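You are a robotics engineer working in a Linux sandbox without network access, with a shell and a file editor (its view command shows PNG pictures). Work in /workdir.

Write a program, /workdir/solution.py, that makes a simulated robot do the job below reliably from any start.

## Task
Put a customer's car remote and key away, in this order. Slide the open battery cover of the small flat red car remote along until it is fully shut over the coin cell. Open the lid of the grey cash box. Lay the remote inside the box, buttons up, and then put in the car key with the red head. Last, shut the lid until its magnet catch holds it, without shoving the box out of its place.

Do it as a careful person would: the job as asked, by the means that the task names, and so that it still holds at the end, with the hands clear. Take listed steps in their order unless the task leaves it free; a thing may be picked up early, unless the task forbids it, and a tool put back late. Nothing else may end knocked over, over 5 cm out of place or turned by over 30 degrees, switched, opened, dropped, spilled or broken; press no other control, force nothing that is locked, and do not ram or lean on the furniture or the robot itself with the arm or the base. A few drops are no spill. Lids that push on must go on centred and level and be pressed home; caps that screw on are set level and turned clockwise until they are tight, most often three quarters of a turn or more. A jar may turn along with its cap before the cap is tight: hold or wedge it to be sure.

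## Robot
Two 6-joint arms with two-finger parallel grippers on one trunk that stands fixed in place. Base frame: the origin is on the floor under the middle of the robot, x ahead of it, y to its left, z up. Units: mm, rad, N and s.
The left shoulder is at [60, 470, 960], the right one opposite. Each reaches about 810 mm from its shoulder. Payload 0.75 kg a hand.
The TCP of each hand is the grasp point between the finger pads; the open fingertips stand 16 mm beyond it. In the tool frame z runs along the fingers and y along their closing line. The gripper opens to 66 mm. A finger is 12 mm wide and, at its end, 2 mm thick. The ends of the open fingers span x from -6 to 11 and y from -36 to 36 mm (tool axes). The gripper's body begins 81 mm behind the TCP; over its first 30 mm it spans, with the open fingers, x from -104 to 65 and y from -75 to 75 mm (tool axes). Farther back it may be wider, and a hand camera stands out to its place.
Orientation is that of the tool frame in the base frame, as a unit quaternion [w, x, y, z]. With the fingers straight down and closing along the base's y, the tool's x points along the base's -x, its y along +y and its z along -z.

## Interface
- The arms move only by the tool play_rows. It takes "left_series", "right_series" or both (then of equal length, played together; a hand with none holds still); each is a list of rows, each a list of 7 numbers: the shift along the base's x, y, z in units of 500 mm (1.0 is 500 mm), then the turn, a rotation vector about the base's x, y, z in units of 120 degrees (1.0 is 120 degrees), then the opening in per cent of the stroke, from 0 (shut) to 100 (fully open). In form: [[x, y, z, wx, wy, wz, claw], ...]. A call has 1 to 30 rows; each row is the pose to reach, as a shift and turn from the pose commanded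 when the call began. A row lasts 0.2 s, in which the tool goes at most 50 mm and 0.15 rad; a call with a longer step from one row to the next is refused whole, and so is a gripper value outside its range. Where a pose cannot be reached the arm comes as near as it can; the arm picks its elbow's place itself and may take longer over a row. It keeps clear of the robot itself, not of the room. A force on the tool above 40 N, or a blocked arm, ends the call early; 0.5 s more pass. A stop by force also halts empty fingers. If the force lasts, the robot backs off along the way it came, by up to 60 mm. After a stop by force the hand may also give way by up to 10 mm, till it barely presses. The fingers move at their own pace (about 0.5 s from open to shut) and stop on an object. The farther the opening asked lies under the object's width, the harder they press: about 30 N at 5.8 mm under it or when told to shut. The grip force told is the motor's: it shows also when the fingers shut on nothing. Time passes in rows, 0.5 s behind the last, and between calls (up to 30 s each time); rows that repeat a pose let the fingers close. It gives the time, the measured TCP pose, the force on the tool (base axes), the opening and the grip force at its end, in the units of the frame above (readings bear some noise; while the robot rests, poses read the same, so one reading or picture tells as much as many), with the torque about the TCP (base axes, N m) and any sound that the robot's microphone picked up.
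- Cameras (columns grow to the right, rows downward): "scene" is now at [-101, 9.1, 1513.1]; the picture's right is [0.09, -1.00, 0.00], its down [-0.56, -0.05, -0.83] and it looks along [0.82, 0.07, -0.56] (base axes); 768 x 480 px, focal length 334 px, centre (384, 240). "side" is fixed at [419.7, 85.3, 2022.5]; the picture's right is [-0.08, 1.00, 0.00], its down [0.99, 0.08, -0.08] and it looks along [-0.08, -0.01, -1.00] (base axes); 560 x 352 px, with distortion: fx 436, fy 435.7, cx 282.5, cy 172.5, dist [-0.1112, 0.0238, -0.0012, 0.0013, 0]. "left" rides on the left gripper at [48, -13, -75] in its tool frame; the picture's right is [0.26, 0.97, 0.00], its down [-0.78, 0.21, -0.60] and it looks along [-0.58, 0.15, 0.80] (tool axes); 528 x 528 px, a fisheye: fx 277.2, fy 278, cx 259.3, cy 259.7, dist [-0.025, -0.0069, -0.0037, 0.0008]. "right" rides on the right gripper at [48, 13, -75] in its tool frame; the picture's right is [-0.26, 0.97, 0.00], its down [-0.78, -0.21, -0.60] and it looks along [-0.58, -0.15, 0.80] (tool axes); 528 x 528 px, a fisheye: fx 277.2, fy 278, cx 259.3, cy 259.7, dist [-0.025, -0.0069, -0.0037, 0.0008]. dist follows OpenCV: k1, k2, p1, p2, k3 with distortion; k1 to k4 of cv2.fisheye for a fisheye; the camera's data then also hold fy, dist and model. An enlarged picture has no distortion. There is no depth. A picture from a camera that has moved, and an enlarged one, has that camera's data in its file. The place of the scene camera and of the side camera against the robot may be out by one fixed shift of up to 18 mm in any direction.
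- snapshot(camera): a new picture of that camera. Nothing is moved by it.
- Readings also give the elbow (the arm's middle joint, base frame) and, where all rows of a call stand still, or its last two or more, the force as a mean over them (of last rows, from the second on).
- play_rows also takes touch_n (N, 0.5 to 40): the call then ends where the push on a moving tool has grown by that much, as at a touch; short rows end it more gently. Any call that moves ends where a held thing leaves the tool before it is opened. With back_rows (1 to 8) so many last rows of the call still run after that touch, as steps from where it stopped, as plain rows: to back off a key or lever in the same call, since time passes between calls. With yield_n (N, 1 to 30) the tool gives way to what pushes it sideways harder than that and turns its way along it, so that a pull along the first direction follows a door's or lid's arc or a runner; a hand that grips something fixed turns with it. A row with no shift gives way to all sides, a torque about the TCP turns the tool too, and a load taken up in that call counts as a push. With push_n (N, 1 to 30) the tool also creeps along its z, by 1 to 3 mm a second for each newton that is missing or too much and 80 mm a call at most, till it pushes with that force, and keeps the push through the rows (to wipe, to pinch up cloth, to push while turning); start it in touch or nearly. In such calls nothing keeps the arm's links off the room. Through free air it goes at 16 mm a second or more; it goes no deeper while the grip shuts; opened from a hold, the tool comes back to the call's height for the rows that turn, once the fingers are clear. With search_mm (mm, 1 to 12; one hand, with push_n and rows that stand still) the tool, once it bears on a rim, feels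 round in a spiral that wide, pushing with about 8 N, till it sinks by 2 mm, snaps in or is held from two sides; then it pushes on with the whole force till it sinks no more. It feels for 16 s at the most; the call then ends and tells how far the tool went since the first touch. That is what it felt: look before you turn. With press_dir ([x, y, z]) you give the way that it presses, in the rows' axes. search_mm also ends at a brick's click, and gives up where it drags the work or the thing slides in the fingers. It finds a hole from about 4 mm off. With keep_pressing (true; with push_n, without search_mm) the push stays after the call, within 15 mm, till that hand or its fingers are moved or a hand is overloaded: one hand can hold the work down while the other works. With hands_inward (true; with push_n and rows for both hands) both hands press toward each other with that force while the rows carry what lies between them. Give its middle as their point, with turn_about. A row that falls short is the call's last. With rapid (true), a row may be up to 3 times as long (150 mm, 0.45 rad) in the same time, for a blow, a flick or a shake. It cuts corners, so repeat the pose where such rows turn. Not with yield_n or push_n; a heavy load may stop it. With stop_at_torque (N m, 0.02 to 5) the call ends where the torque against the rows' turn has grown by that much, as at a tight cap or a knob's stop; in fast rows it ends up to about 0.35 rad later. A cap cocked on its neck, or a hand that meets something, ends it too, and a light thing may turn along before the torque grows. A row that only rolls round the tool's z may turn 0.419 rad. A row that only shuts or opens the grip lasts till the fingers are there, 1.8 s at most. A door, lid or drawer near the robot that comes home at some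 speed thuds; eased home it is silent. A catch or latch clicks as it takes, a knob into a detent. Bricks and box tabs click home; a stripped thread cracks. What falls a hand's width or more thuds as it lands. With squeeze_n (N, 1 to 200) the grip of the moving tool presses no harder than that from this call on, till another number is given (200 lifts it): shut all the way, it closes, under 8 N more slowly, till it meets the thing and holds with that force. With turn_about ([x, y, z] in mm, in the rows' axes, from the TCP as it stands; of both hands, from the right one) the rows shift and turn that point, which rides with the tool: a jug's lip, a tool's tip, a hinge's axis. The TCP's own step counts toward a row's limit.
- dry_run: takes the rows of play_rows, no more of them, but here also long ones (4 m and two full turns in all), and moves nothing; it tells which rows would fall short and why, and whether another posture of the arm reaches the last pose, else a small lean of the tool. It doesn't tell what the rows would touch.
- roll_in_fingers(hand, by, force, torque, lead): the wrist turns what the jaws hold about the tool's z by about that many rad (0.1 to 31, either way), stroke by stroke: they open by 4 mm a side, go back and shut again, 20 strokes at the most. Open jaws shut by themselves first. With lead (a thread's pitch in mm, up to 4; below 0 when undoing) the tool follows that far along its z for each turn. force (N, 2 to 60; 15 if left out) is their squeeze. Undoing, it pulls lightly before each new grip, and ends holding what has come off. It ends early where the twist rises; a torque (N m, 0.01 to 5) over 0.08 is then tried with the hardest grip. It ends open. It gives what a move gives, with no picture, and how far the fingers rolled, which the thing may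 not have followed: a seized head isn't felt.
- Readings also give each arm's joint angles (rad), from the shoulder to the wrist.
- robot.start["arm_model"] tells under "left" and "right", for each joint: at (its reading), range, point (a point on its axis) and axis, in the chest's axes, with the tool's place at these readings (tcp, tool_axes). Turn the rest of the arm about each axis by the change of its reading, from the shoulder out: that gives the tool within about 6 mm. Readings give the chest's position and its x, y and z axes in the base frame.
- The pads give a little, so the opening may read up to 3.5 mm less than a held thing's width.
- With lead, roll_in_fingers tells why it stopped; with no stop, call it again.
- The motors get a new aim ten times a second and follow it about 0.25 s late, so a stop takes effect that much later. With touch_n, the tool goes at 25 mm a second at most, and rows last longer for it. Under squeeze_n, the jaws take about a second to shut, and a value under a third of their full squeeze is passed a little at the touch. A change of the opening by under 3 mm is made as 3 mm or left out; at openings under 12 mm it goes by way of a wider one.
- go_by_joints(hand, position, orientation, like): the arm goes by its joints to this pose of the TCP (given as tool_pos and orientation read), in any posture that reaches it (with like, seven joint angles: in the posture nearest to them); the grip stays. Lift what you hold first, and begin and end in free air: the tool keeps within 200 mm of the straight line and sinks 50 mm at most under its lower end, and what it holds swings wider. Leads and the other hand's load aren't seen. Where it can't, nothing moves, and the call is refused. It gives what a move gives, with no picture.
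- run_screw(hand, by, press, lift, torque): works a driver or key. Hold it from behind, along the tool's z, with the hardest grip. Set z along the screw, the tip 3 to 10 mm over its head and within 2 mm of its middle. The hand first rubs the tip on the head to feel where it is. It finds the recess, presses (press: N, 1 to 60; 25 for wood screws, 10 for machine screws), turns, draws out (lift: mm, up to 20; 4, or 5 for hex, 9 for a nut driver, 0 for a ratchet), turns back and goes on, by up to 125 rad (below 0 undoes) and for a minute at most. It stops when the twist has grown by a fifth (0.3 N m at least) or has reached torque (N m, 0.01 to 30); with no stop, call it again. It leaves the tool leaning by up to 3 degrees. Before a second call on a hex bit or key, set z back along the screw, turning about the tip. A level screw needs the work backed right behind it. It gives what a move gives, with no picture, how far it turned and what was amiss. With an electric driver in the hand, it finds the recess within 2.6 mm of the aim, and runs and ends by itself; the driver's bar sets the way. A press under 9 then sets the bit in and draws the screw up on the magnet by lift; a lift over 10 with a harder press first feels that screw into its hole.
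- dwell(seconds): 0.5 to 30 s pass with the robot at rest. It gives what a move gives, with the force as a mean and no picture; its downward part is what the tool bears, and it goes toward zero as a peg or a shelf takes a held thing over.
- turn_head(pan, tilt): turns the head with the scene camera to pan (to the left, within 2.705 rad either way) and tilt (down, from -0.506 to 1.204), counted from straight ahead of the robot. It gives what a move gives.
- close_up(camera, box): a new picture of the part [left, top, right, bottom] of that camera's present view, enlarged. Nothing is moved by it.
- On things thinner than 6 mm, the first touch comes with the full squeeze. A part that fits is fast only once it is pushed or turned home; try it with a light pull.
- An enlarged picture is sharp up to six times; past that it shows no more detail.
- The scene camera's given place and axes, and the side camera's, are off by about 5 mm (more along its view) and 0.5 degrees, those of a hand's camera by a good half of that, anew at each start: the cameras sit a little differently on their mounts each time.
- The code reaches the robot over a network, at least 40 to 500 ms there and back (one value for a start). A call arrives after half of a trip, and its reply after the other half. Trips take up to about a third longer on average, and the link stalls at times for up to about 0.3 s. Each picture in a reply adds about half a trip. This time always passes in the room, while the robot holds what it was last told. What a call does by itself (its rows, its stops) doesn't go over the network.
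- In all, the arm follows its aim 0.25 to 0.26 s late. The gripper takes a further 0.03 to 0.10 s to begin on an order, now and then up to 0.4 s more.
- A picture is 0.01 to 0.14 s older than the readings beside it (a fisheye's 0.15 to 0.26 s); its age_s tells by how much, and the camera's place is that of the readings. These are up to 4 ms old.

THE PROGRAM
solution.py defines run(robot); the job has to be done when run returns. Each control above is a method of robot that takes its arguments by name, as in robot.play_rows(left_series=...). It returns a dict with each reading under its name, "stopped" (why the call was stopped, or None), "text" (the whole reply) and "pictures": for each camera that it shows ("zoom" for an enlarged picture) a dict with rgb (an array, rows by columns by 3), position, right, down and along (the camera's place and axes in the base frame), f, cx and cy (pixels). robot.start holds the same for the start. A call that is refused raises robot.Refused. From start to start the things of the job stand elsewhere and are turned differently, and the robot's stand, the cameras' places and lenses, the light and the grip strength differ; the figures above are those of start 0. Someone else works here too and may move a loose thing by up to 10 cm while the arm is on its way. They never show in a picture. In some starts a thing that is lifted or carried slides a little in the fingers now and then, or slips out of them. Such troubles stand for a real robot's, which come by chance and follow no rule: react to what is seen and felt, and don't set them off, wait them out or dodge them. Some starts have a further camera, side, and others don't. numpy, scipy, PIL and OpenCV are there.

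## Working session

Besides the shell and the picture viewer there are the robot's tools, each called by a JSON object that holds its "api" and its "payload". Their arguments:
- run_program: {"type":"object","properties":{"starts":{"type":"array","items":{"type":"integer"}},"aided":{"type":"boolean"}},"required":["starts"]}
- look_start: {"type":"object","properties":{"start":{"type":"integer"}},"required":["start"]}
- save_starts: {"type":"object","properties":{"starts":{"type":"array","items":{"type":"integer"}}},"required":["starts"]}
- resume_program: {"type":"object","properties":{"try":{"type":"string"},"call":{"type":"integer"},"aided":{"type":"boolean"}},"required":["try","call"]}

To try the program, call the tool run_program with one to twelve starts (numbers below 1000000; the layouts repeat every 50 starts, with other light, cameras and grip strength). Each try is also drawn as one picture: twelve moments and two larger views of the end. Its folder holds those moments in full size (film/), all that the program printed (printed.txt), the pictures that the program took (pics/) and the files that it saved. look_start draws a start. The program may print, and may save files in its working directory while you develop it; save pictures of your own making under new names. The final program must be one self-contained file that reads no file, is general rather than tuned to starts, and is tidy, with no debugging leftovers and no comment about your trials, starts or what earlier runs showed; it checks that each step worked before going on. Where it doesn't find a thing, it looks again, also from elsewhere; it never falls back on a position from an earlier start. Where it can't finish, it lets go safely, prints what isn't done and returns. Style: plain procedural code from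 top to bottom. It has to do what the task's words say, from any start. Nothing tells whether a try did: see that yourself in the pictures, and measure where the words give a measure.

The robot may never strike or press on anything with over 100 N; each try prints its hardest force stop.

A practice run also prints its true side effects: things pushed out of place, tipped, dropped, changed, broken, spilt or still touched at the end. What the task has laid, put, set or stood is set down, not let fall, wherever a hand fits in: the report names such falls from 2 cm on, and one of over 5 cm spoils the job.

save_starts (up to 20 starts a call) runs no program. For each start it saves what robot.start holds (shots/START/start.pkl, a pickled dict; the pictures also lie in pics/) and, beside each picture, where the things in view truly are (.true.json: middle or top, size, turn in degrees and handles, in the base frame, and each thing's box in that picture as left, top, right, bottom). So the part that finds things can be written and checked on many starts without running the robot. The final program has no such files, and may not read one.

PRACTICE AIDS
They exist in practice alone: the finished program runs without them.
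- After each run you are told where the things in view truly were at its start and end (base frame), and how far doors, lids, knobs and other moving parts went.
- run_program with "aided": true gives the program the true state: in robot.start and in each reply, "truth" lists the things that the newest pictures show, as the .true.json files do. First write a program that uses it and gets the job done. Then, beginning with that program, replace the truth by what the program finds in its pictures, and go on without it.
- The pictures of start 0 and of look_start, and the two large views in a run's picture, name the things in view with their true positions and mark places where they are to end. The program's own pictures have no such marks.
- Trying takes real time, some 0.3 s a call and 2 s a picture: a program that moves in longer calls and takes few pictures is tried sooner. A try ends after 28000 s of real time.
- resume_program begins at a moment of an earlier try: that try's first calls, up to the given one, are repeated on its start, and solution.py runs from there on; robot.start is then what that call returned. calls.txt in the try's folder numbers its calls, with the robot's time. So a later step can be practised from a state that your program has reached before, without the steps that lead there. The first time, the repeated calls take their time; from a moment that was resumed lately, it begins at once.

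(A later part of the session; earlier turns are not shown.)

```bash
cd /workdir && cat src/e_3lid.py src/e_4stow.py src/e_5job.py
```

```text
# ---------------------------------------------------------------- the lid

def under_tab(tab, back, z, angle=0.0):
    """The pose with the lower fingertip at the wall under the tab, or so far back from there."""
    away = -tab.axes[..., 2] * (1, 1, 0) - 0.4 * EY
    return on_lid(vec(0, -BOX_Y + 2, z), angle) + tab.offset + back * away, tab.axes, 60


def tab_ways(hand):
    """The best ways to put a fingertip under either end of the lid's tab, one from each direction."""
    x, yaw, pitch, roll, flip = combinations((-25, 25), np.arange(-70, 71, 10) * DEG, vec(12, 20, 28) * DEG, (0, -0.35), (1, -1))
    axes = about(2, yaw) @ about(0, -pitch) @ about(1, roll * np.sin(yaw)) @ tool_axes(EY, flip[:, None] * UP)
    offset = x[:, None] * EX + 30 * flip[:, None] * axes[..., 1] - np.clip(40 * axes[:, 1:2, 0], -5, 5) * axes[..., 0]
    tabs = SimpleNamespace(axes=axes, offset=offset)
    tips = [under_tab(tabs, *at)[0] for at in ((32, 100), (20, 44), (2, 44), (2, TAB_Z, AJAR))]
    q = joints_at(hand, "box", np.stack(tips, 1), axes[:, None])
    cost = path_cost(hand, q[:, :3], 60, blocks(), touching=96) + strain(q[:, 3]) / 2
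    cost = varied(cost + 0.1 * (roll == 0) + yaw ** 4 + 8 * (pitch - 12 * DEG))
    best = 12 * np.arange(len(cost) // 12) + cost.reshape(-1, 12).argmin(1)
    return [SimpleNamespace(x=x[i], axes=axes[i], offset=offset[i], q=q[i], cost=cost[i]) for i in best if cost[i] < cost.min() + 8]


def hold_ways(hand):
    """Ways to hold the box down at either end, each with its joint angles and its cost.

    The shut fingers slant toward the wall, rolled so that one corner of their tip can catch in the seam.
    """
    side, lean, flip = combinations((1, -1), np.arange(-40, 41, 10) * DEG, (1, -1))
    out, slant = side[:, None] * EX, 29 * DEG
    along = -np.cos(slant) * (np.cos(lean)[:, None] * UP + np.sin(lean)[:, None] * np.cross(UP, out)) - np.sin(slant) * out
    axes = tool_axes(along, flip[:, None] * np.cross(out, along)) @ about(2, np.where(lean < 0, 12, -12) * DEG)
    point = BOX_X * out - 40 * EY - 5 * flip[:, None] * axes[..., 0]
    q = joints_at(hand, "box", np.stack([point + 135 * UP, point + 10 * out + 68 * UP, point + 50 * UP], 1), axes[:, None])
    cost = varied(path_cost(hand, q, 0, blocks(), touching=96) + 3 * lean ** 2 + 2 * (flip < 0))
    return [SimpleNamespace(point=point[i], out=out[i], axes=axes[i], q=q[i, 2], cost=cost[i])
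            for i in np.flatnonzero(cost < cost.min() + 20)]


def astride(way, angle, width, depth=CAGE_DEPTH, below=0.0):
    """The pose with the fingers astride the lid's side edge, the lower one so far below its skirt."""
    side, flip, radius, yaw_shut, pitch_shut, yaw_open, pitch_open = way
    share = angle / LID_STOP
    yaw, pitch = yaw_shut + (yaw_open - yaw_shut) * share, pitch_shut + (pitch_open - pitch_shut) * share
    along = np.stack([-side * np.cos(yaw) * np.cos(pitch), np.sin(yaw) * np.cos(pitch), -np.sin(pitch)], -1)
    axes = tool_axes(along, np.multiply.outer(flip, UP))
    edge = np.stack([side * BOX_X, HINGE[1] - radius, HINGE[2] - below + 0 * side], -1)
    tip = edge + along * depth / np.abs(along[..., :1]) + np.asarray(flip * width / 2)[..., None] * axes[..., 1]
    return on_lid(tip, angle), about(0, -angle) @ axes, width


def plan_swing(hand, tab=None):
    """The best way to take the lid's side edge between the fingers through its whole swing, and its cost.

    Without a hand at the tab it is for shutting, which ends on a finger that slopes down enough to shed the lid.
    """
    yaws, pitches = vec(-30, 0, 30) * DEG, vec(-20, 0, 20) * DEG
    ways = combinations((1, -1), (1, -1), (110, 140), yaws, (vec(5, 25) if tab else vec(28)) * DEG, yaws, pitches)
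    poses = [astride(ways, 6 * DEG, STROKE, -50), astride(ways, 6 * DEG, STROKE, 5)]
    poses += [astride(ways, angle * DEG, STROKE) for angle in (20, 40, 60, 80, 105)] + [astride(ways, LID_STOP, STROKE, -50)]
    poses += [(poses[-1][0] + 70 * UP, poses[-1][1])]
    q = joints_at(hand, "box", np.stack([pose[0] for pose in poses], 1), np.stack([pose[1] for pose in poses], 1))
    cost = path_cost(hand, q, STROKE, blocks(without=("box",))) + np.sum(ways[3:] ** 2, 0) + 0.01 * (140 - ways[2])
    if tab:
        cost += crowding(clearance(hand, q[:, :3], STROKE, [], tab.q[3]).min(-1))
    cost = varied(cost)
    return ways[:, np.argmin(cost)], cost.min()


def plan_opening():
    """The cost, the hand that holds the box and then swings the lid, and the ways to hold, lift and swing."""
    plans = []
    for hand in HANDS:
        holds, pairs = hold_ways(hand), []
        q = np.array([hold.q for hold in holds])
        for tab in tab_ways(OTHER[hand]):
            cost = [hold.cost + 3 * (hold.out[0] * tab.x < 0) for hold in holds]
            cost += sum(crowding(clearance(hand, q, 0, [], other)) for other in tab.q[[0, 1, 3]]) / 2
            pairs.append((tab.cost + cost.min(), holds[np.argmin(cost)], tab))
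        for cost, hold, tab in sorted(pairs, key=lambda pair: pair[0])[:3]:
            swing, more = plan_swing(hand, tab)
            plans.append((cost + more, hand, hold, tab, swing))
    return min(plans, key=lambda plan: plan[0])


def better_box_pose():
    """If the hands can't get at the lid, a pose near the box's own place in which they can. Else None."""
    present, attempt, (home, home_axes) = S.things["box"], S.attempt, S.box_home
    S.attempt = 0
    best, least = None, plan_opening()[0] - DETOUR / 2
    for (far, way), yaw in itertools.product(((0, 0), (30, -50), (30, 0), (30, 50)), (0, 12, -12, 24, -24)):
        if best is None and least < DETOUR:
            break
        S.things["box"] = (home - far * about(2, way * DEG)[:, 0], about(2, yaw * DEG) @ home_axes)
        if all(room_for(name, *present_pose(name))[0] > 6 for name in BLOCK):
            cost = plan_opening()[0] + 0.03 * far + 0.03 * abs(yaw)
            if cost < least:
                best, least = S.things["box"], cost
    S.things["box"], S.attempt = present, attempt
    return best


def hold_box(hand, hold):
    """Slides a fingertip down the lid's wall till it catches in the seam, and presses on the rim there."""
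    def pose(out, z):
        return hold.point + out * hold.out + z * UP, hold.axes, 0

    if not arrive(hand, "box", *pose(0, 135)):
        return False
    move(hand, [pose(12, 95)], 12)
    for deeper in (0, 2, 4):
        move(hand, [pose(10, 72)], 12)
        sight(hand, "box")
        move(hand, [pose(-1 - deeper, 67)], 3, -1 * hold.out)
        move(hand, [pose(-4 - deeper, 45)], 2, -2 * hold.out)
        tip = in_frame(hand)[0]
        move(hand, [(tip - 2 * hold.out, hold.axes, 0)], 0.4, -7 * hold.out - HOLD_FORCE * UP)
        if in_frame(hand)[0][2] > tip[2] - 10:
            return True
        shift(hand, 14 * hold.out + 10 * UP, 5)
    return False


def break_catch(hand, tab):
    """Flicks the tab up with a fingertip, so that the magnet lets go before the box can tip, and holds the lid ajar."""
    if not arrive(hand, "box", *under_tab(tab, 32, 100)):
        return False
    for stroke in vec(65, 85, 105) + 8 * S.attempt:
        move(hand, [under_tab(tab, 20, 44)], 12, NO_FORCE)
        sight(hand, "box")
        move(hand, [under_tab(tab, 10, 40), under_tab(tab, 1, 40)], 4)
        if not move(hand, [under_tab(tab, -3, 40 + stroke), under_tab(tab, -2, 88)], 140, NO_FORCE, turn_step=1):
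            return False
        if (in_frame(hand)[0] - tab.offset)[2] > TAB_Z + 14:
            return move(hand, [under_tab(tab, 0, TAB_Z, AJAR)], 5, EY + 3 * UP)
        move(hand, [under_tab(tab, 2, 42)], 10, NO_FORCE)
    return False


def seen_ajar(picture):
    """The lid's angle if the picture shows a dark gap under it, else 0."""
    if picture is None:
        return 0.0
    place, axes = picture["pose"]
    side = np.sign((picture["position"] - place) @ axes[:, 0])
    edge = line(vec(side * BOX_X, -70, RIM), vec(side * BOX_X, 0, RIM), 3)[0]
    gap, wall = (place + points @ axes.T for points in (on_lid(edge, 0.5 * picture["lid"]), edge - 14 * UP))
    clear = np.minimum(*(sample(picture, picture["clear"], points) for points in (gap, wall))) > 0.9
    darker = sample(picture, picture["light"], wall) - sample(picture, picture["light"], gap)
    return picture["lid"] if clear.sum() < 3 or np.median(darker[clear]) > 0.07 else 0.0


def swing_lid(hand, way, start, end):
    """Swings the lid between the fingers, which close in on it while it is upright."""
    widths = ((40 * DEG, 70 * DEG), (STROKE, 48))
    return move(hand, [astride(way, a, np.interp(a, *widths)) for a in np.linspace(start, end, 12)], 8, NO_FORCE)


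def open_lid():
    """One hand holds the box down and the other frees the lid; then the first swings it open."""
    survey(("box", "remote", "key"))
    if S.lid:
        return True
    for _ in range(3):
        for name in ("remote", "key"):
            put_within_reach(name, stowing_cost(name))
        pose = better_box_pose()
        if pose is None:
            break
        move_box(*pose)
    _, hand, hold, tab, way = plan_opening()
    lifter, angle = OTHER[hand], 0.0
    if not hold_box(hand, hold):
        return False
    if break_catch(lifter, tab):
        stay(hand, 0, 3)
        shift(hand, 25 * hold.out + 30 * UP, 8)
        S.lid = AJAR
        tip, axes, _ = astride(way, AJAR, STROKE, -50)
        if arrive(hand, "box", tip + 50 * UP, axes, STROKE, AJAR):
            move(hand, [astride(way, AJAR, STROKE, -28, 7)], 12)
            angle = seen_ajar(sight(hand, "box", 0, AJAR))
    if angle < 9 * DEG:
        if read_tip(lifter)[2] < BENCH + 150:
            shift(lifter, min(0, 50 - (in_frame(lifter)[0] - tab.offset)[2]) * UP, 3)
        S.lid = 0.0
        return False
    move(hand, [astride(way, angle, STROKE, -10, 7), astride(way, angle, STROKE, below=7)], 5, NO_FORCE)
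    move(hand, [astride(way, angle + 5 * DEG, STROKE)], 4, 3 * UP)
    shift(lifter, -50 * tab.axes[:, 2], 10)
    swing_lid(hand, way, angle + 5 * DEG, 100 * DEG)
    move(hand, [astride(way, LID_STOP, STROKE, below=18)], 5, NO_FORCE)
    move(hand, [astride(way, LID_STOP, STROKE, -50, 18)], 10, NO_FORCE)
    S.lid = LID_STOP
    shift(lifter, 60 * UP, 20)
    survey(("box",))
    return S.lid > 0


def shut_lid():
    """Swings the lid down on a finger till that rests on the rim, and draws the finger out for the catch to take it."""
    survey(("box",))
    if S.lid:
        (way, _), hand = min(((plan_swing(hand), hand) for hand in HANDS), key=lambda plan: plan[0][1])
        tip, axes, _ = astride(way, LID_STOP, STROKE, -50, 18)
        if not arrive(hand, "box", tip + 70 * UP, axes, STROKE, LID_STOP):
            return False
        move(hand, [(tip, axes, STROKE)], 12)
        sight(hand, "box", 0, LID_STOP)
        move(hand, [astride(way, LID_STOP, STROKE, -20, 18), astride(way, LID_STOP, STROKE, below=18)], 8)
        swing_lid(hand, way, 98 * DEG, 22 * DEG)
        S.heard = ""
        tip, axes, _ = astride(way, AJAR, STROKE)
        move(hand, [(tip, axes, STROKE)], 4, 2 * UP)
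        move(hand, [(tip + 85 * way[0] * EX, axes, STROKE)], 14, 2 * UP)
        survey(("box",))
        if S.lid or "click" in S.heard:
            return not S.lid
    pose = present_pose("box")
    plan = cheapest(presses("box"), way_costs("box", presses("box"), *pose, 0.0), *pose)
    pressed = press_on("box", plan, 14)
    let_go()
    return pressed


# ---------------------------------------------------------------- into the box

def poses_in_box(name):
    """Poses of a thing on the box's floor, and the cost of each hand, pose and grip for setting it down."""
    x, y, yaw = combinations(np.arange(-80, 81, 20), np.arange(-40, 41, 20), np.arange(0, 360, 20) * DEG)
    place, axes = S.things["box"]
    places, turns = place + np.column_stack([x, y, FLOOR + 0 * x]) @ axes.T, axes @ about(2, yaw)
    room = room_for(name, places, turns)
    places, turns, room = places[room > 10], turns[room > 10], room[room > 10]
    cost = way_costs(name, grips(name), places, turns, LID_STOP) + 0.1 * np.maximum(25 - room, 0)[:, None]
    if name == "remote":
        key_places, key_turns, key_cost = poses_in_box("key")
        key_cost = key_cost.min((0, 2))
        points = np.concatenate([footprint("key", key_places, key_turns),
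                                 key_places[:, None] + apply(key_turns[:, None], vec((0, 30, 5), (0, -30, 5)))], 1)
        middle, half = BLOCK[name]
        for i, (p, a) in enumerate(zip(places, turns)):
            apart = gap_to(points, [(p + a @ middle, a, half)]).min(1) > 14
            cost[:, i] += np.min(key_cost + 200 * ~apart) - key_cost.min()
    return places, turns, cost


def stowing_cost(name):
    """A function that gives, for any poses of a thing, the cost of bringing it into the open box."""
    setting_down = poses_in_box(name)[2].min(1, keepdims=True)
    return lambda *poses: (way_costs(name, grips(name), *poses, LID_STOP) + setting_down).min((0, 2))


def stow(name):
    survey(("box", name))
    put_within_reach(name, stowing_cost(name))
    places, turns, cost = poses_in_box(name)
    return carry(name, cheapest(grips(name), cost + way_costs(name, grips(name), *present_pose(name), LID_STOP), places, turns))


# ---------------------------------------------------------------- the job

def set_up(robot):
    S.robot, S.reply, S.things, S.lid, S.heard, S.attempt = robot, robot.start, {}, 0.0, "", 0
    S.head_shift = np.zeros(3)
    S.chance = np.random.default_rng(0)
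    S.tip = {hand: np.zeros(3) for hand in HANDS}
    S.command = {hand: (*read_pose(hand), read_width(hand)) for hand in HANDS}
    S.tip = {hand: find_fingertips(hand) for hand in HANDS}
    S.force = {hand: NO_FORCE for hand in HANDS}
    S.load = {hand: NO_LOAD for hand in HANDS}
    S.tilt = {hand: np.eye(3) for hand in HANDS}
    S.frame = {hand: (np.zeros(3), np.eye(3)) for hand in HANDS}
    S.lag = {hand: (np.column_stack([(0, 10, 12, 0, 0, 0), (4, 19, 10, 5, 7, 4)]) / 1000,
                    np.tile(np.diag([6e-3, 4e-3]) ** 2, (6, 1, 1))) for hand in HANDS}
    S.reply = robot.turn_head(pan=0.1, tilt=0.8)


def let_go():
    """Opens the fingers and draws the hands back from whatever they are at."""
    for hand in HANDS:
        S.load[hand] = NO_LOAD
        if read_tip(hand)[2] < BENCH + 230:
            stay(hand, max(S.command[hand][2], min(read_width(hand) + 14, STROKE)), 3)
            along = in_frame(hand)[1][:, 2]
            shift(hand, -50 * along if along[2] > -0.6 else 70 * UP - 10 * along, 10)


def box_in_place():
    (place, axes), (home, home_axes) = S.things["box"], S.box_home
    return norm(place - home) < 9 and abs(yaw_of(home_axes.T @ axes)) < 4 * DEG


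def leave_box_in_place():
    """Slides the shut box back if it has shifted."""
    survey(("box",))
    if not box_in_place():
        move_box(*S.box_home)
    return box_in_place()


STEPS = (("shutting the battery cover", shut_cover), ("opening the box", open_lid),
         ("laying the remote in the box", lambda: stow("remote")), ("putting the key in the box", lambda: stow("key")),
         ("shutting the box", shut_lid), ("leaving the box in its place", leave_box_in_place))


def run(robot):
    set_up(robot)
    for number, (_, step) in enumerate(STEPS):
        try:
            if number == 0:
                align_head_camera()
            for S.attempt in range(5):
                if step():
                    break
                let_go()
            else:
                raise Stuck("five attempts failed")
        except (Stuck, robot.Refused) as trouble:
            print(f"Not done: {', '.join(what for what, _ in STEPS[number:])} ({trouble}).")
            break
    for hand in HANDS:
        go_home(hand)
```

```bash
cd /workdir && cat src/d_find.py && cat dev/harness.py mkdev.sh mkres.sh && cat dev/x8.py dev/x7.py dev/x3.py
```

```text
# ---------------------------------------------------------------- looking for the things

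def bench_front(picture):
    """How far ahead of the robot the bench's top begins: where it first darkens on the way to the robot."""
    x, y = np.meshgrid(np.arange(400, 180, -2.0), np.arange(-450, 451, 10.0), indexing="ij")
    light = sample(picture, picture["light"], np.stack([x, y, BENCH + 0 * x], -1))
    drop = np.median(light[:-4] - light[4:], 1)
    first = np.argmax(drop > 0.3 * min(drop.max(), 0.2))
    return x[first + np.argmax(drop[first:first + 4]) + 2, 0]


def the_right_way(picture, name, place, axes):
    """Of a pose and its half turn, the one with the box's tab or the key's blade on the proper side."""
    measure = frontness if name == "box" else bladeness
    return max((axes, axes @ about(2, np.pi)), key=lambda a: measure(picture, place, a))


def find(picture, camera, name):
    """Looks for a thing all over the bench and notes its pose. False if the picture doesn't show it."""
    known = name == "box" and name in S.things
    if known:
        yaws = yaw_of(S.things[name][1]) + np.arange(-30, 31, 5) * DEG
        place, axes, score, lid = max(((*search(picture, name, S.things[name][0], (110, 110), lid, yaws), lid)
                                       for lid in (0.0, LID_STOP)), key=lambda found: found[2])
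    else:
        place, lid = search(picture, name, vec(490, 80, BENCH), (230, 500))[0], 0.0
        place, axes, score = search(picture, name, place, (30, 30))
    if score < 0.4:
        return False
    close = enlarged(picture, camera, place + (50 * UP if name == "box" else 0), 220 if name == "box" else 75)
    reaches = (12, 8, 6, 4, 3) if name == "box" else (4, 3, 2, 2)
    place, axes, quality, _ = fit(close, name, place, axes, reaches, vec(20, 20, 3, 0.01, 0.01, 0.2), place, lid)
    if quality < 0.45:
        return False
    if name != "remote" and not known:
        axes = the_right_way(close, name, place, axes)
    S.things[name] = (vec(*place[:2], BENCH), about(2, yaw_of(axes)))
    if name == "box":
        S.lid = lid
    return True


def survey(names):
    """Finds things with the head's camera, or failing that with those of the hands from several places."""
    for hand in HANDS:
        go_home(hand)
    missing = list(names)
    for camera, spot in (("scene", None), ("left", None), ("right", None), ("left", (380, 200)), ("right", (380, -200))):
        if spot:
            travel(camera, joints_for(camera, vec(*spot, BENCH + 290), tool_axes(vec(0.3, 0, -1), EY)), STROKE)
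        picture = snapshot(camera)
        if camera == "scene":
            S.view, S.front = picture, bench_front(picture)
        missing = [name for name in missing if not find(picture, camera, name)]
        if spot:
            go_home(camera)
        if not missing:
            return
    raise Stuck("the " + " and the ".join(missing) + " can't be seen")


def best_fit(picture, place, axes, spread, tip, lid):
    """Fits the box from many poses scattered round the one given, and then round the best that were found."""
    def rank(found):
        rotation = found[1] @ axes.T
        change = np.r_[found[0] - tip - rotation @ (place - tip), rotvec_of(rotation)]
        return 0.006 * np.sum((change / spread) ** 2) - found[2]

    fits = [fit(picture, "box", place, axes, (14, 10, 7, 5, 3, 2), spread, tip, lid)]
    for count, parents, scatter, reaches in ((24, 0, 1.0, (12, 8, 5, 3, 2)), (12, 4, 0.6, (7, 5, 3, 2)), (6, 2, 0.3, (4, 3, 2, 2))):
        seeds = fits[:parents] or [(place, axes, 0, lid)]
        for (p, a, _, angle), change in zip(itertools.cycle(seeds), scatter * spread * S.chance.normal(size=(count, 6))):
            p, a = tip + turn(change[3:]) @ (p - tip) + change[:3], turn(change[3:]) @ a
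            fits.append(fit(picture, "box", p, a, reaches, spread, tip, angle if 0 < lid < LID_STOP else lid))
        fits.sort(key=rank)
    return fits[0]


def sight(hand, name, within=0, lid=0.0):
    """Corrects the frame that a hand works in by its own camera, and gives the picture.

    The thing is sought within so many mm, or else taken to be nearly in place. None if it isn't there.
    """
    picture, tip, tilt = snapshot(hand), read_tip(hand), S.tilt[hand]
    place, axes = S.frame[hand]
    spread = vec(12, 12, 8, 0.05, 0.05, 0.07) if within else vec(5, 5, 3, 0.025, 0.025, 0.04)
    if within > 35 or within and name != "box":
        turns = np.arange(-20, 21, 5) if name == "box" else np.arange(0, 360, 10)
        place, axes, score = search(picture, name, place, (within, within), lid, yaw_of(axes) + turns * DEG)
        if score < 0.3:
            return None
    place, axes = tip + tilt @ (place - tip), tilt @ axes
    if name == "box":
        place, axes, quality, picture["lid"] = best_fit(picture, place, axes, spread, tip, lid)
    else:
        place, axes, quality, _ = fit(picture, name, place, axes, (6, 4, 3, 2, 1, 1), spread, tip)
    picture["pose"], picture["quality"] = (place, axes), quality
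    if quality < (0.4 if name == "box" else 0.5):
        return None
    if name == "box" and not lid and facing_lock((picture["position"] - place) @ axes):
        offset = lock_offset(picture, place, axes)
        if offset is not None:
            place, axes = fit(picture, name, place + offset * axes[:, 0], axes, (4, 3, 2, 2), spread, tip)[:2]
    if name == "key" and within:
        axes = the_right_way(picture, name, place, axes)
    S.tilt[hand] = tilt = turn(np.cross(UP, axes[:, 2]))
    S.frame[hand] = (tip + (place - tip) @ tilt, about(2, yaw_of(tilt.T @ axes)))
    return picture


def arrive(hand, name, tip, axes, width, lid=0.0):
    """Brings a hand to a pose near a thing and sights it. False if it is gone from where it was."""
    if not approach(hand, name, tip, axes, width) or sight(hand, name, 30 if name == "box" else 50, lid) is None:
        return False
    return abs(yaw_of(S.things[name][1].T @ S.frame[hand][1])) < 20 * DEG


def align_head_camera():
    """Each hand looks down at the box, which shows how far the head's camera is out against the arms."""
    survey(("box",))
    place, axes = S.things["box"]
    shifts = []
    for hand in HANDS:
        onward = unit((place - SHOULDER[hand]) * (1, 1, 0))
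        back = max(50, norm((place - SHOULDER[hand])[:2]) - 530)
        pose = tool_axes(0.55 * onward - UP, np.cross(UP, onward))
        approach(hand, "box", (200 * UP - back * onward) @ axes, axes.T @ pose, STROKE)
        if sight(hand, "box", 50) is not None:
            shifts.append((S.frame[hand][0] - place) * (1, 1, 0))
        go_home(hand)
    if shifts:
        S.head_shift = np.mean(shifts, 0)
    S.box_home = (place + S.head_shift, axes)


# ================================================================ dev harness
import pickle, traceback
np.set_printoptions(suppress=True, precision=1, linewidth=200)
DEV = SimpleNamespace(log=[], pics=[], T={}, short=[], peak=0, n=0, ckpt={}, quiet=False)
def note(*a, short=False):
    t = f"{S.reply.get('clock', 0):5.0f} " + " ".join(str(x) for x in a); DEV.log.append(t)
    if short: DEV.short.append(t.strip())
class Spy:
    def __init__(self, robot): self.r, self.start, self.Refused = robot, robot.start, robot.Refused; self.take(robot.start)
    def take(self, r):
        for t in r.get('truth', []): DEV.T.setdefault(t['name'], {}).update(t)
    def __getattr__(self, name):
        def call(**kw):
            r = getattr(self.r, name)(**kw); self.take(r); DEV.n += 1
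            if r.get('stopped'): note('STOP', r['stopped'][:90], short=True)
            for k in r:
                if 'out of reach' in k or 'clear of' in k: note('SHORT', k[:5], r[k][:90], short=True)
            if r.get('heard'): note('HEARD', r['heard'], short=True)
            return r
        return call
def true_state():
    T = DEV.T
    if 'cash box lid' not in T: return ''
    g = lambda n, k: T.get(n, {}).get(k)
    return f"lid {g('cash box lid','now')} piv {g('cash box lid','pivot')} cov {g('red car remote battery cover','now')} rem {g('red car remote','centre')} key {g('car key','centre')}"
def keep(tag, picture, hand=None, **more):
    DEV.pics.append((tag, {k: v for k, v in picture.items() if k not in ('red', 'is_red', 'light', 'warm', 'clear')},
                     dict({k: v for k, v in S.reply.items() if k != 'pictures'}, T=pickle.loads(pickle.dumps(DEV.T)), tip=S.tip, hand=hand, lid=S.lid,
                          frame=S.frame.get(hand), tilt=S.tilt.get(hand), things=dict(S.things), **more)))
def wrapped(name, after):
    f = globals()[name]
    def g(*a, **k):
        r = f(*a, **k); after(r, *a, **k); return r
    g.__name__ = name; globals()[name] = g
def hand_txt(h): return f"{h[0]} at {in_frame(h)[0]} w{read_width(h):.1f} g{S.reply[h+'_grip_force']:.0f} F{np.round(vec(*S.reply[h+'_contact_force'])@S.frame[h][1]).astype(int)}"
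wrapped('move', lambda r, h, goals, *a, **k: note(' move', hand_txt(h), 'e', in_frame(h)[0] - goals[-1][0]))
wrapped('stay', lambda r, h, *a, **k: note(' stay', hand_txt(h)))
wrapped('travel', lambda r, h, goal, *w: note(' travel', h[0], 'e', read_tip(h) - pose_at(h, goal)[0], 'q', np.round(goal, 2).tolist()))
wrapped('fit', lambda r, *a, **k: setattr(DEV, 'q', r[2]))
wrapped('snapshot', lambda r, cam: setattr(DEV, 'pic', r))
def after_sight(r, h, name, within=0, lid=0.0):
    keep(f"{len(DEV.pics)}_{name}", DEV.pic, h, name=name, seen_lid=lid)
    note(f'sight#{len(DEV.pics)-1}', name, 'ok' if r is not None else 'NONE', f"q{DEV.pic.get('quality', 0):.2f} lid{DEV.pic.get('lid', 0) / DEG:.0f}", 'd', S.frame[h][0] - S.things.get(name, S.frame[h])[0], 'tilt', rotvec_of(S.tilt[h]) / DEG, 'tip', in_frame(h)[0], short=r is None)
wrapped('sight', after_sight)
def after_survey(r, names):
    keep(f"{len(DEV.pics)}_scene", S.view)
    DEV.ckpt[DEV.n] = pickle.dumps({k: v for k, v in vars(S).items() if k not in ('robot', 'reply', 'view', 'cover_gap')})
    note(f'survey#{len(DEV.pics)-1} @{DEV.n}', {n[0]: [*np.round(S.things[n][0][:2]).astype(int).tolist(), round(yaw_of(S.things[n][1]) / DEG)] for n in names}, 'lid', round(S.lid / DEG), '|', true_state())
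wrapped('survey', after_survey)
def peek(tag):
    keep(f"{len(DEV.pics)}_{tag}", S.robot.snapshot(camera='scene')['pictures']['scene']); return true_state()
for n in ('drag', 'carry'): wrapped(n, lambda r, name, plan, n=n: note(n, name, plan.hand[0], f'c{plan.cost:.0f}', r, short=True))
for n in ('hold_box', 'break_catch'): wrapped(n, lambda r, h, p, n=n: note(n, h[0], r, peek(n).split(' piv')[0], short=True))
wrapped('plan_opening', lambda r: DEV.quiet or note('plan', round(r[0], 1), r[1], 'hold', r[2].point, r[2].axes[:, 2] * 10, 'tab', r[3].x, r[3].axes[:, 2] * 10, 'way', r[4][:3], r[4][3:] / DEG))
_bbp = better_box_pose
def better_box_pose():
    DEV.quiet = True; r = _bbp(); DEV.quiet = False; return r
def after_cover(r, close, *pose):
    keep(f"{len(DEV.pics)}_zoom", close, pose=pose); note('cover', round(r, 1), DEV.T.get('red car remote battery cover', {}).get('now'), short=True)
wrapped('cover_gap', after_cover)
wrapped('seen_ajar', lambda r, p: note('ajar', round(r / DEG), peek('ajar').split(' piv')[0], short=True))
wrapped('move_box', lambda r, p, a: note('move_box off', (S.things['box'][0] - p)[:2], round(yaw_of(a.T @ S.things['box'][1]) / DEG, 1), short=True))
def timed(what, step):
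    def g():
        r = step(); b = DEV.T['cash box']; note('==', what.split()[0][:4] + '-' + what.split()[2][:3], r, f"[{b['centre'][0]:.0f} {b['centre'][1]:.0f} {b['yaw']:.0f}]", short=True); return r
    return what, g
STEPS = [timed(*s) for i, s in enumerate(STEPS) if i in ONLY]
real_run = run
def resumed(state, n):
    global set_up, align_head_camera
    def set_up(robot):
        vars(S).update(pickle.loads(state)); S.robot, S.reply, S.attempt = robot, robot.start, 0; DEV.n = n
    align_head_camera = lambda: None
def box_truth():
    b = DEV.T.get('cash box', {}); l = DEV.T.get('cash box lid', {})
    return f"box {b.get('centre')} lid {l.get('now')} piv {l.get('pivot')} axis {l.get('axis')}"
def watch(hand, tag):
    for h in (hand, OTHER[hand]): keep(f"{len(DEV.pics)}_{tag}", S.robot.snapshot(camera=h)['pictures'][h], h)
    peek(tag); note(f'  watch#{len(DEV.pics)-3}', tag, box_truth(), '|', hand_txt(OTHER[hand]))
def run(robot):
    try: real_run(Spy(robot))
    except Exception: DEV.short.append(traceback.format_exc()[-600:])
    open('log.txt', 'w').write("\n".join(DEV.log) + "\n"); pickle.dump(DEV.pics, open('log.pkl', 'wb')); pickle.dump(DEV.ckpt, open('ckpt.pkl', 'wb'))
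    print("; ".join(DEV.short))
#!/bin/sh
cat src/[a-e]_*.py > solution.py; echo "ONLY = ($1,)" >> solution.py; cat dev/harness.py >> solution.py; python3 -m py_compile solution.py
#!/bin/sh
# mkres.sh steps run call
sh mkdev.sh $1; python3 -c "
import pickle;print('resumed(%r, %d)'%(pickle.load(open('runs/$2/ckpt.pkl','rb'))[$3],$3))" >> solution.py
def break_catch(hand, tab):
    arrive(hand, "box", *under_tab(tab, 32, 100))
    for stroke in TRIALS:
        move(hand, [under_tab(tab, 20, 44)], 12, NO_FORCE)
        sight(hand, "box")
        move(hand, [under_tab(tab, 10, 40), under_tab(tab, 1, 40)], 4)
        peek('x'); note('before', box_truth().split(' axis')[0], hand_txt(OTHER[hand]))
        move(hand, [under_tab(tab, -3, 40 + stroke), under_tab(tab, -2, 88)], 140, NO_FORCE, turn_step=1); peek('x')
        note('FLICK', stroke, S.reply[hand + '_grip_force'], (in_frame(hand)[0] - tab.offset), box_truth().split(' piv')[0], in_frame(OTHER[hand])[0], short=True)
        move(hand, [under_tab(tab, 2, 42)], 10, NO_FORCE)
    move(hand, [under_tab(tab, 30, 44)], 8, NO_FORCE); let_go()
    raise Stuck('experiment over')
TRIALS = (50, 65, 85, 65, 105)
def flick(hand, tab, highs):
    place, frame = S.frame[hand]
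    p0, a0, w = S.command[hand]; rows = []; q0 = read_joints(hand); lag = S.lag[hand][0]
    for z in highs:
        tip, axes, _ = under_tab(tab, 0, z); tip = tip + SLOPE * (z - 56) * EY
        q = joints_for(hand, place + frame @ tip, S.tilt[hand] @ frame @ axes)
        p, a = tcp_pose(hand, *pose_at(hand, q - lag[:, 0] + np.sign(q - q0) * np.minimum(np.abs(q - q0) / 0.02, 1) * lag[:, 1]))
        rows.append(np.r_[(p - p0) / 500, rotvec_of(a @ a0.T) / (120 * DEG), 100 * w / STROKE].tolist())
    S.reply = S.robot.play_rows(**{hand + "_series": rows}, rapid=True)
    S.command[hand] = (p, a, w); S.force[hand] = NO_FORCE
    if S.reply["stopped"]:
        for each in HANDS: S.command[each] = (*tcp_pose(each, *read_pose(each)), S.command[each][2])
def open_lid():
    survey(("box",))
    hand, tab = min(((h, t) for h in HANDS for t in tab_ways(h)), key=lambda p: p[1].cost)
    note('tab', hand, tab.x, tab.axes[:, 2] * 10)
    arrive(hand, "box", *under_tab(tab, 32, 100))
    for low, highs in TRIALS:
        move(hand, [under_tab(tab, 20, 44)], 12)
        sight(hand, "box")
        tip, axes, w = under_tab(tab, 0, low); move(hand, [under_tab(tab, 12, low), (tip + SLOPE * (low - 56) * EY, axes, w)], 4)
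        peek('x'); note('before', box_truth().split(' axis')[0])
        flick(hand, tab, highs); peek('x')
        note('FLICK', low, highs, S.reply[hand + '_grip_force'], (in_frame(hand)[0] - tab.offset), box_truth().split(' axis')[0], short=True)
        move(hand, [under_tab(tab, 0, 70), under_tab(tab, 3, 44)], 6, NO_FORCE)
    move(hand, [under_tab(tab, 30, 44)], 8, NO_FORCE); let_go()
    raise Stuck('experiment over')
STEPS = [('opening the box', open_lid)]
SLOPE = 0.18
TRIALS = [(26, (100, 100)), (26, (125, 100, 100)), (26, (145, 100, 100)), (26, (165, 100, 100)), (26, (145, 100, 100))]
def break_catch(hand, tab):
    def height(): return (in_frame(hand)[0] - tab.offset)[2]
    arrive(hand, "box", *under_tab(tab, 32, 100))
    move(hand, [under_tab(tab, 22, 46)], 12)
    sight(hand, "box")
    move(hand, [under_tab(tab, 12, 42), under_tab(tab, 0, 42)], 4, 2 * EY)
    for force in range(8, 34, 2):
        ok = stay(hand, 60, 1, force * UP + 1 * EY); peek('x')
        note('ramp', force, S.reply[hand + '_grip_force'], round(height(),1), box_truth().split(' axis')[0], hand_txt(OTHER[hand]))
        if not ok or height() > 75: break
    watch(hand,'end')
    move(hand, [under_tab(tab, 0, 42)], 4, NO_FORCE); let_go()
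    raise Stuck('experiment over')
```

```bash
cd /workdir && cat src/c_see.py; cat dev/sub.py; ls runs | tail -12
```

```text
# ---------------------------------------------------------------- pictures

def project(picture, points):
    d = np.asarray(points, float) - picture["position"]
    x, y, z = d @ picture["right"], d @ picture["down"], d @ picture["along"]
    if picture.get("model") == "fisheye":
        r = np.hypot(x, y) + 1e-9
        angle = np.minimum(np.arctan2(r, z), 1.4)
        scale = angle * np.polyval([*picture["dist"][::-1], 1], angle ** 2) / r
    else:
        scale = 1 / np.maximum(z, 1)
    return np.stack([picture["cx"] + picture["f"] * x * scale,
                     picture["cy"] + picture.get("fy", picture["f"]) * y * scale], -1)


def sample(picture, image, points, outside=0.0):
    """Values of an image, which is laid out like the picture, where these points show."""
    u = project(picture, points) - 0.5
    return map_coordinates(image, [u[..., 1], u[..., 0]], order=1, cval=outside)


def blot(picture, corners):
    """Marks the part of a picture that a convex body hides."""
    points = (corners[:, None] + np.linspace(0, 1, 4)[:, None, None, None] * (corners - corners[:, None])).reshape(-1, 3)
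    points = points[(points - picture["position"]) @ picture["along"] > 5]
    if len(points):
        cv2.fillConvexPoly(picture["clear"], cv2.convexHull(project(picture, points).astype(np.int32)), 0)


def prepared(picture, camera):
    """Adds to a picture the colour measures that the searches use, and where the arms leave it clear."""
    picture = dict(picture, position=picture["position"] + (camera == "scene") * S.head_shift)
    r, g, b = gaussian_filter(picture["rgb"].astype(np.float32), (0.8, 0.8, 0)).transpose(2, 0, 1) + 8
    picture["red"] = r - (g + b) / 2
    picture["is_red"] = np.clip(((r - g - np.abs(g - b)) / r - 0.1) / 0.2, 0, 1)
    picture["light"] = np.log((r + g + b) / 3)
    picture["warm"] = gaussian_filter(np.log(r / (0.7 * g + 0.3 * b)), 0.6)
    picture["clear"] = np.ones(r.shape, np.float32)
    if picture.get("model") == "fisheye":
        rows, columns = np.indices(r.shape)
        picture["clear"][(np.hypot(columns - picture["cx"], rows - picture["cy"]) > 280) | (rows > 460)] = 0
    for hand in HANDS:
        tip, axes = read_pose(hand)
        if hand == camera:
            for side, (x0, x1, y1, z1, x2, x3, y2, z2) in itertools.product((1, -1), (
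                    (-6, 6, 3, 1, -18, 13, 19, -32), (-18, 13, 19, -32, -31, 31, 30, -70))):
                corners = vec(*itertools.product((x0, x1), (-1, y1), (z1,)), *itertools.product((x2, x3), (-1, y2), (z2,)))
                blot(picture, tip + ((corners + EY * read_width(hand) / 2) * [1, side, 1]) @ axes.T)
            continue
        middles, radii, _ = arm_balls(hand, read_joints(hand), read_width(hand))
        for middle, radius in zip(middles, radii + 16):
            if (middle - picture["position"]) @ picture["along"] > radius:
                size = 1.15 * radius * picture["f"] / norm(middle - picture["position"])
                cv2.circle(picture["clear"], tuple(int(v) for v in project(picture, middle)), int(size), 0, -1)
    return picture


def snapshot(camera):
    return prepared(S.robot.snapshot(camera=camera)["pictures"][camera], camera)


def enlarged(picture, camera, place, size):
    """A close-up of what lies within size mm of a place in the camera's present picture."""
    middle = project(picture, place)
    half = max(20, size * picture["f"] / norm(place - picture["position"]))
    limit = np.array(picture["rgb"].shape[1::-1])
    low = np.clip(middle - half, 0, limit - 40)
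    box = [int(v) for v in (*low, *np.clip(middle + half, low + 40, limit))]
    return prepared(S.robot.close_up(camera=camera, box=box)["pictures"]["zoom"], camera)


def find_fingertips(hand):
    """Where the fingertips lie in tool axes, as the hand's own camera shows them."""
    picture = S.robot.start["pictures"][hand]
    tcp, axes = read_pose(hand)
    image = gaussian_filter(picture["rgb"].astype(np.float32).mean(2), 0.7)
    corners = vec((-13.76, 2.38, -25), (-5, 0, 0), (5, 0, 0), (5, 1.66, 0), (7.64, 9.37, -15)) + EY * read_width(hand) / 2
    points, tangents = np.concatenate([line(a, b, 1.2) for a, b in zip(corners, corners[1:])], 1)
    side = np.repeat([1, -1], len(points))[:, None]
    points, tangents = np.vstack([points, points * [1, -1, 1]]), np.vstack([tangents, tangents * [1, -1, 1]])

    def shown(offset):
        return project(picture, tcp + (points + offset) @ axes.T)

    offset = vec(3, 0, 17.5)
    for reach in (30, 30, 20, 12, 6, 4, 3):
        u = shown(offset)
        normals = unit((shown(offset + 0.1 * tangents) - u)[:, ::-1] * [1, -1]) * side
        steps = np.arange(-reach, reach + 1.0)
        at = u[:, None] + steps[:, None] * normals[:, None] - 0.5
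        slope = np.gradient(map_coordinates(image, [at[..., 1], at[..., 0]], order=1), axis=1)
        index, strength = peaks(slope, 1.0)
        edges = u + (index - reach)[:, None] * normals
        offset = least_squares(lambda d: np.sum((shown(d) - edges) * normals, 1) * (strength > 6), offset,
                               loss="cauchy", f_scale=reach / 5).x
    return offset if norm(offset - vec(0, 0, 16)) < 12 else vec(0, 0, 16)


# ---------------------------------------------------------------- the shapes of the things

def ring(half_x, half_y, radius, z, x=0.0, y=0.0, n=5):
    """Points round a level rectangle with rounded corners."""
    a = np.linspace(0, np.pi / 2, n)
    quarter = np.column_stack([half_x - radius + radius * np.cos(a), half_y - radius + radius * np.sin(a), np.zeros(n)])
    return np.vstack([quarter * [i, j, 1] for i in (1, -1) for j in (1, -1)]) + [x, y, z]


def line(a, b, step):
    n = max(2, int(norm(b - a) / step))
    return a + (b - a) * (np.arange(n)[:, None] + 0.5) / n, np.tile(unit(b - a), (n, 1))


def bodies(name, lid):
    """A thing as convex bodies, each with 1 if it has the thing's colour and -1 if it stands out from it."""
    if name == "key":
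        return [(np.vstack([ring(18.5 - inset, 13 - inset, 7 - inset, z) for inset, z in ((2, 0), (0, 2), (0, 5), (2, 7))]), 1)]
    if name == "remote":
        case = np.vstack([ring(20, 40, 2, 1.6, n=2), ring(20, 40, 2, 11.4, n=2), ring(18, 38, 0, 0, n=2), ring(18, 38, 0, 13, n=2)])
        return [(case, 1)] + [(np.vstack([ring(r, r, r, z, x, -24, 9) for r, z in ((7.5, 13), (7.5, 17.2), (6.7, 18))]), -1)
                              for x in (9.5, -9.5)]
    tub, top = (np.vstack([ring(BOX_X - inset, BOX_Y - inset, 10, z) for inset, z in levels])
                for levels in (((7.5, 0), (0, 53)), ((0, 54), (2, 75), (8, 78.5), (20, LID_TOP))))
    return [(tub, 1), (on_lid(top, lid), 1)] if lid else [(np.vstack([tub, top]), 1)]


def flattened(eye, body, points):
    """Points on a picture plane that faces the body."""
    w = unit(body.mean(0) - eye)
    u = unit(np.cross(w, vec(0.3, 0.9, 0.1)))
    d = points - eye
    return (1000 * np.column_stack([d @ u, d @ np.cross(w, u)]) / np.maximum(d @ w, 1)[:, None]).astype(np.float32)


def outline(eye, body, step):
    """Points on the outline of a convex body as seen from eye, with tangents and outward normals."""
    a = body[cv2.convexHull(flattened(eye, body, body), returnPoints=False)[:, 0]]
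    sides = np.roll(a, -1, 0) - a
    lengths = norm(np.cross(sides, unit(body.mean(0) - eye))) + 1e-9
    ends = np.r_[0, np.cumsum(lengths)]
    along = np.arange(step / 2, ends[-1], step)
    k = np.searchsorted(ends, along) - 1
    points, tangents = a[k] + sides[k] * ((along - ends[k]) / lengths[k])[:, None], unit(sides[k])
    normals = unit(np.cross(tangents, points - eye))
    return points, tangents, normals * np.sign(np.sum(normals * (points - body.mean(0)), 1))[:, None]


def beside(eye, body, points, margin):
    """Which of the points show outside a convex body's outline."""
    hull = cv2.convexHull(flattened(eye, body, body))
    limit = -1000 * margin / norm(body.mean(0) - eye)
    return np.array([cv2.pointPolygonTest(hull, (float(x), float(y)), True) < limit for x, y in flattened(eye, body, points)], bool)


def facing_lock(eye):
    return norm(eye - LOCK) < 260 and unit(eye - LOCK)[1] < -0.3


def edges_of(name, eye, lid):
    """Edges to be seen from eye: points, tangents, normals, the measure that shows them, how, and if they are the lid's.

    With 1 the measure falls along the normal, with -1 it rises, with 2 it does either, and 0 is a dark line.
    """
    parts = bodies(name, lid)
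    if name != "box":
        return [(*outline(eye, body, 1.5), "red", sign, False) for body, sign in parts]
    found = []
    for number, (body, _) in enumerate(parts):
        edge = np.array(outline(eye, body, 4))
        if lid:
            edge = edge[:, beside(eye, parts[1 - number][0], edge[0], 3)]
        found.append((*edge, "warm", 1, number == 1))
    if lid:
        found.append((*found[1][:3], "light", 2, True))
    elif facing_lock(eye):
        out = about(1, np.arange(-30, 211, 10) * DEG)[..., 0]
        found += [(LOCK + LOCK_RADIUS * out, np.cross(EY, out), out, measure, 2, False) for measure in ("light", "warm")]
    for out, along, depth, half in ((EX, EY, BOX_X, 72), (-EX, EY, BOX_X, 72), (EY, EX, BOX_Y, 112), (-EY, EX, BOX_Y, 112)):
        for inset, z, lifts in ((0.3, RIM, False), (2, 75, True)) if not lid else ((0.3, RIM, False), (0.3, RIM + 1, True)):
            middle, swung = out * (depth - inset) + z * UP, about(0, -lid * lifts)
            points, tangents = line(middle - half * along, middle + half * along, 3 / max(norm(np.cross(along, unit(eye - middle))), 0.2))
            apart = (HINGE[1] - points[:, 1]) * lid > 8
            points, tangents = on_lid(points, lid * lifts), tangents @ swung.T
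            view = unit(eye - points)
            normals, facing = unit(np.cross(view, np.cross(swung[:, 2], view))), view @ swung @ out > 0.3
            if not lid:
                seen, kind = facing & ((view[:, 2] > 0.15) if lifts else (np.abs(points[:, 0]) > 40)), -lifts
            elif lid < 45 * DEG:
                seen, kind = facing & apart, -1 if lifts else 1
            else:
                seen, kind = (facing if lifts else beside(eye, parts[1][0], points, 3)) & apart, 2
            found.append((points[seen], tangents[seen], normals[seen], "light", kind, lifts))
    return found


# ---------------------------------------------------------------- finding the things

def peaks(profiles, weight):
    """Place and height of the highest peak in each row."""
    j = np.argmax((profiles * weight)[:, 1:-1], 1) + 1
    a, b, c = (profiles[np.arange(len(j)), j + k] for k in (-1, 0, 1))
    return j + np.clip(0.5 * (a - c) / np.minimum(a - 2 * b + c, -1e-9), -1, 1), b


def match_edge(picture, place, axes, edge, reach):
    """Looks for an edge within reach mm of where it should show. Gives the points that were found,
    their pixels, their normals scaled to mm, which are the lid's, and how many points were in view."""
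    points, tangents, normals, measure, kind, lifts = edge
    world = points @ axes.T + place
    u = project(picture, world)
    across = unit((project(picture, world + 0.1 * tangents @ axes.T) - u)[:, ::-1] * [1, -1])
    scale = 10 * np.sum(across * (project(picture, world + 0.1 * normals @ axes.T) - u), 1)
    across, scale = across * np.sign(scale)[:, None], np.abs(scale) + 1e-6
    span = (np.clip(reach * scale, 1, 60) + 2)[:, None]
    steps = np.arange(-int(span.max()), int(span.max()) + 1.0)
    at = (u[:, None] + steps[:, None] * across[:, None] - 0.5).transpose(2, 0, 1)[::-1]
    values = map_coordinates(picture[measure], at, order=1, mode="nearest")
    clear = map_coordinates(picture["clear"], at, order=0) > 0
    slope = np.gradient(values, axis=1)
    response = {1: -slope, -1: slope, 2: np.abs(slope), 0: gaussian_filter1d(values, 1.2, 1, order=2, mode="nearest")}[kind]
    index, strength = peaks(response * clear, np.exp(-0.5 * (steps / span) ** 2) * (np.abs(steps) < span))
    seen = clear[:, len(steps) // 2]
    good = seen & (strength > 0.3 * np.percentile(strength[seen], 80) + 1e-6) if seen.any() else seen
    pixels = u + (index + steps[0])[:, None] * across
    return points[good], pixels[good], (across / np.minimum(scale, 3)[:, None])[good], np.full(good.sum(), lifts), seen.sum()


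def fit(picture, name, place, axes, reaches, spread, pivot, lid=0.0):
    """Fits a thing's edges to a picture. Spread tells how far it may shift and turn about the pivot.

    Gives its pose, the share of its edges in view that were found in place, and the angle of a lid that is ajar.
    """
    def posed(change):
        rotation = turn(change[3:6])
        return pivot + rotation @ (place - pivot) + change[:3], rotation @ axes

    def misses(change):
        p, a = posed(change)
        return np.sum((project(picture, on_lid(points, (lid + change[6] - angle) * lifts) @ a.T + p) - pixels) * normals, 1)

    change, spread = np.zeros(7), np.r_[spread, 0.06 if 0 < lid < LID_STOP else 1e-6]
    for reach in reaches:
        (p, a), angle = posed(change), lid and max(lid + change[6], 2 * DEG)
        found = [match_edge(picture, p, a, edge, reach)
                 for edge in edges_of(name, (picture["position"] - p) @ a, angle) if len(edge[0])]
        points, pixels, normals, lifts = (np.concatenate([part[i] for part in found]) for i in range(4))
        for _ in range(4):
            miss = misses(change)
            slope = np.column_stack([(misses(change + 1e-4 * d) - miss) / 1e-4 for d in np.eye(7)])
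            weight = 1 / (reach ** 2 / 4 + 4 * miss ** 2)
            change -= np.linalg.solve(slope.T @ (slope * weight[:, None]) + np.diag(spread ** -2),
                                      slope.T @ (weight * miss) + change / spread ** 2)
    quality = np.sum(np.abs(misses(change)) < 0.7 * reaches[-1]) / max(40, sum(part[4] for part in found))
    return (*posed(change), quality, lid + change[6])


def search(picture, name, middle, half, lid=0.0, yaws=np.arange(0, 360, 10) * DEG):
    """The upright pose within half (x, y) of middle in which a thing's colour best fills its outline, and a score."""
    cell, level, border, size = (4.0, 45.0, 4, 65) if name == "box" else (1.5, HEIGHT[name], 4, 42)
    counts = (np.asarray(half) / cell).astype(int) + size
    grid = np.stack(np.meshgrid(np.arange(-counts[0], counts[0] + 1), np.arange(-counts[1], counts[1] + 1), [0]), -1)
    points = middle + cell * grid[:, :, 0] + level * UP
    clear = sample(picture, picture["clear"], points)
    if name == "box":
        warm = sample(picture, picture["warm"], points)
        warm -= np.percentile(warm[clear > 0.5], 25) if np.any(clear > 0.5) else 0
        colour = np.clip(np.minimum(warm - 0.06, 0.55 - warm) / 0.1, 0, 1)
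    else:
        colour = sample(picture, picture["is_red"], points)
        if name == "key" and "remote" in S.things:
            place, axes = S.things["remote"]
            colour[np.all(np.abs((points - place) @ axes)[..., :2] < (24, 44), -1)] = 0

    def share(mask):
        filled, seen = (cv2.matchTemplate(image.astype(np.float32), mask, cv2.TM_CCORR) for image in (colour * clear, clear))
        return (filled + 0.04 * mask.sum()) / (seen + 0.1 * mask.sum() + 1e-6)

    eye, best = picture["position"] - middle, (-np.inf, None, None)
    for yaw in yaws:
        masks = {sign: np.zeros((2 * size + 1, 2 * size + 1), np.float32) for sign in (1, -1)}
        for body, sign in bodies(name, lid):
            rays = body @ about(2, yaw).T - eye
            flat = eye[:2] + rays[:, :2] * (level - eye[2]) / np.minimum(rays[:, 2:], -20)
            cv2.fillConvexPoly(masks[sign], cv2.convexHull(np.round(flat / cell + size).astype(np.int32)), 1)
        around = cv2.dilate(masks[1], np.ones((3, 3)), iterations=border) - masks[1]
        within = masks[1] if name == "box" else masks[1] - cv2.erode(masks[1], np.ones((3, 3)), iterations=border)
        score = share(within * (1 - masks[-1])) - share(around)
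        if masks[-1].any():
            score = score * (1 - 0.25 * share(masks[-1]))
        row, column = np.unravel_index(np.argmax(score), score.shape)
        if score[row, column] > best[0]:
            best = (score[row, column], points[row + size, column + size] - level * UP, about(2, yaw))
    return best[1], best[2], best[0]


def shades(picture, place, axes, points):
    world = place + points @ axes.T
    return np.stack([sample(picture, picture["light"], world), 3 * sample(picture, picture["warm"], world)], -1)


def stands_out(picture, place, axes, points, reference):
    """How much these points of a thing differ in shade from the reference points."""
    if sample(picture, picture["clear"], place + np.vstack([points, reference]) @ axes.T).mean() < 0.9:
        return 0.0
    plain = np.median(shades(picture, place, axes, reference), 0)
    return np.mean(norm(shades(picture, place, axes, points) - plain)) - np.mean(norm(shades(picture, place, axes, reference) - plain))


def frontness(picture, place, axes):
    """Above 0 if the shut box's -y wall bears the tab and the lock, below 0 if it bears the hinges."""
    eye = (picture["position"] - place) @ axes

    def feature(spans, plain, heights):
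        best = 0.0
        for y, z in heights:
            points, reference = (vec(*[(side * x, y, z) for a, b in xs for x in range(a, b, 2) for side in (1, -1)])
                                 for xs in (spans, plain))
            if eye[1] < -BOX_Y - 0.15 * eye[2] or beside(eye, bodies("box", 0)[0][0], points, 0.5).all():
                best = max(best, stands_out(picture, place, axes, points, reference))
        return best

    wall = ((39, 47), (95, 109))
    tab = feature(((0, 30),), wall, ((-88, 57), (-90, 60), (-87, 63)))
    lock = feature(((0, 8),), ((18, 34),), ((-84, 28), (-84, 33), (-84, 38)))
    return max(tab, lock) - feature(((55, 85),), wall, ((-87, 52), (-88, 55), (-86, 57)))


def lock_offset(picture, place, axes):
    """How far along the front wall the round lock shows from where it should. None if it isn't seen."""
    x, z = combinations(np.arange(-45, 46), np.arange(-6, 7))
    out = about(1, np.arange(0, 360, 15) * DEG)[..., 0]
    inner, outer = (LOCK + np.column_stack([x, 0 * x, z])[:, None] + (LOCK_RADIUS + more) * out for more in (-2, 2))
    clear = np.minimum(*(sample(picture, picture["clear"], place + ring @ axes.T) for ring in (inner, outer))) > 0.9
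    contrast = np.minimum(norm(shades(picture, place, axes, inner) - shades(picture, place, axes, outer)), 0.2)
    score = np.sum(contrast * clear, 1) / (clear.sum(1) + 3)
    return x[np.argmax(score)] if score.max() > 0.135 else None


def bladeness(picture, place, axes):
    """How plainly a blade runs from the key's head along its x."""
    blade, left, right = (line(vec(24, y, 3.5), vec(54, y, 3.5), 1)[0] for y in (0, 10, -10))
    return min(stands_out(picture, place, axes, blade, side) for side in (left, right))


def sub(f,a,b):
    f='/workdir/'+f; s=open(f).read(); assert s.count(a)==1,(f,a,s.count(a)); open(f,'w').write(s.replace(a,b))
043_start31
044_start31
045_start31
046_start0
046_start1
046_start10
046_start12
047_start12
048_start12
049_start12
050_start12
051_start12
```

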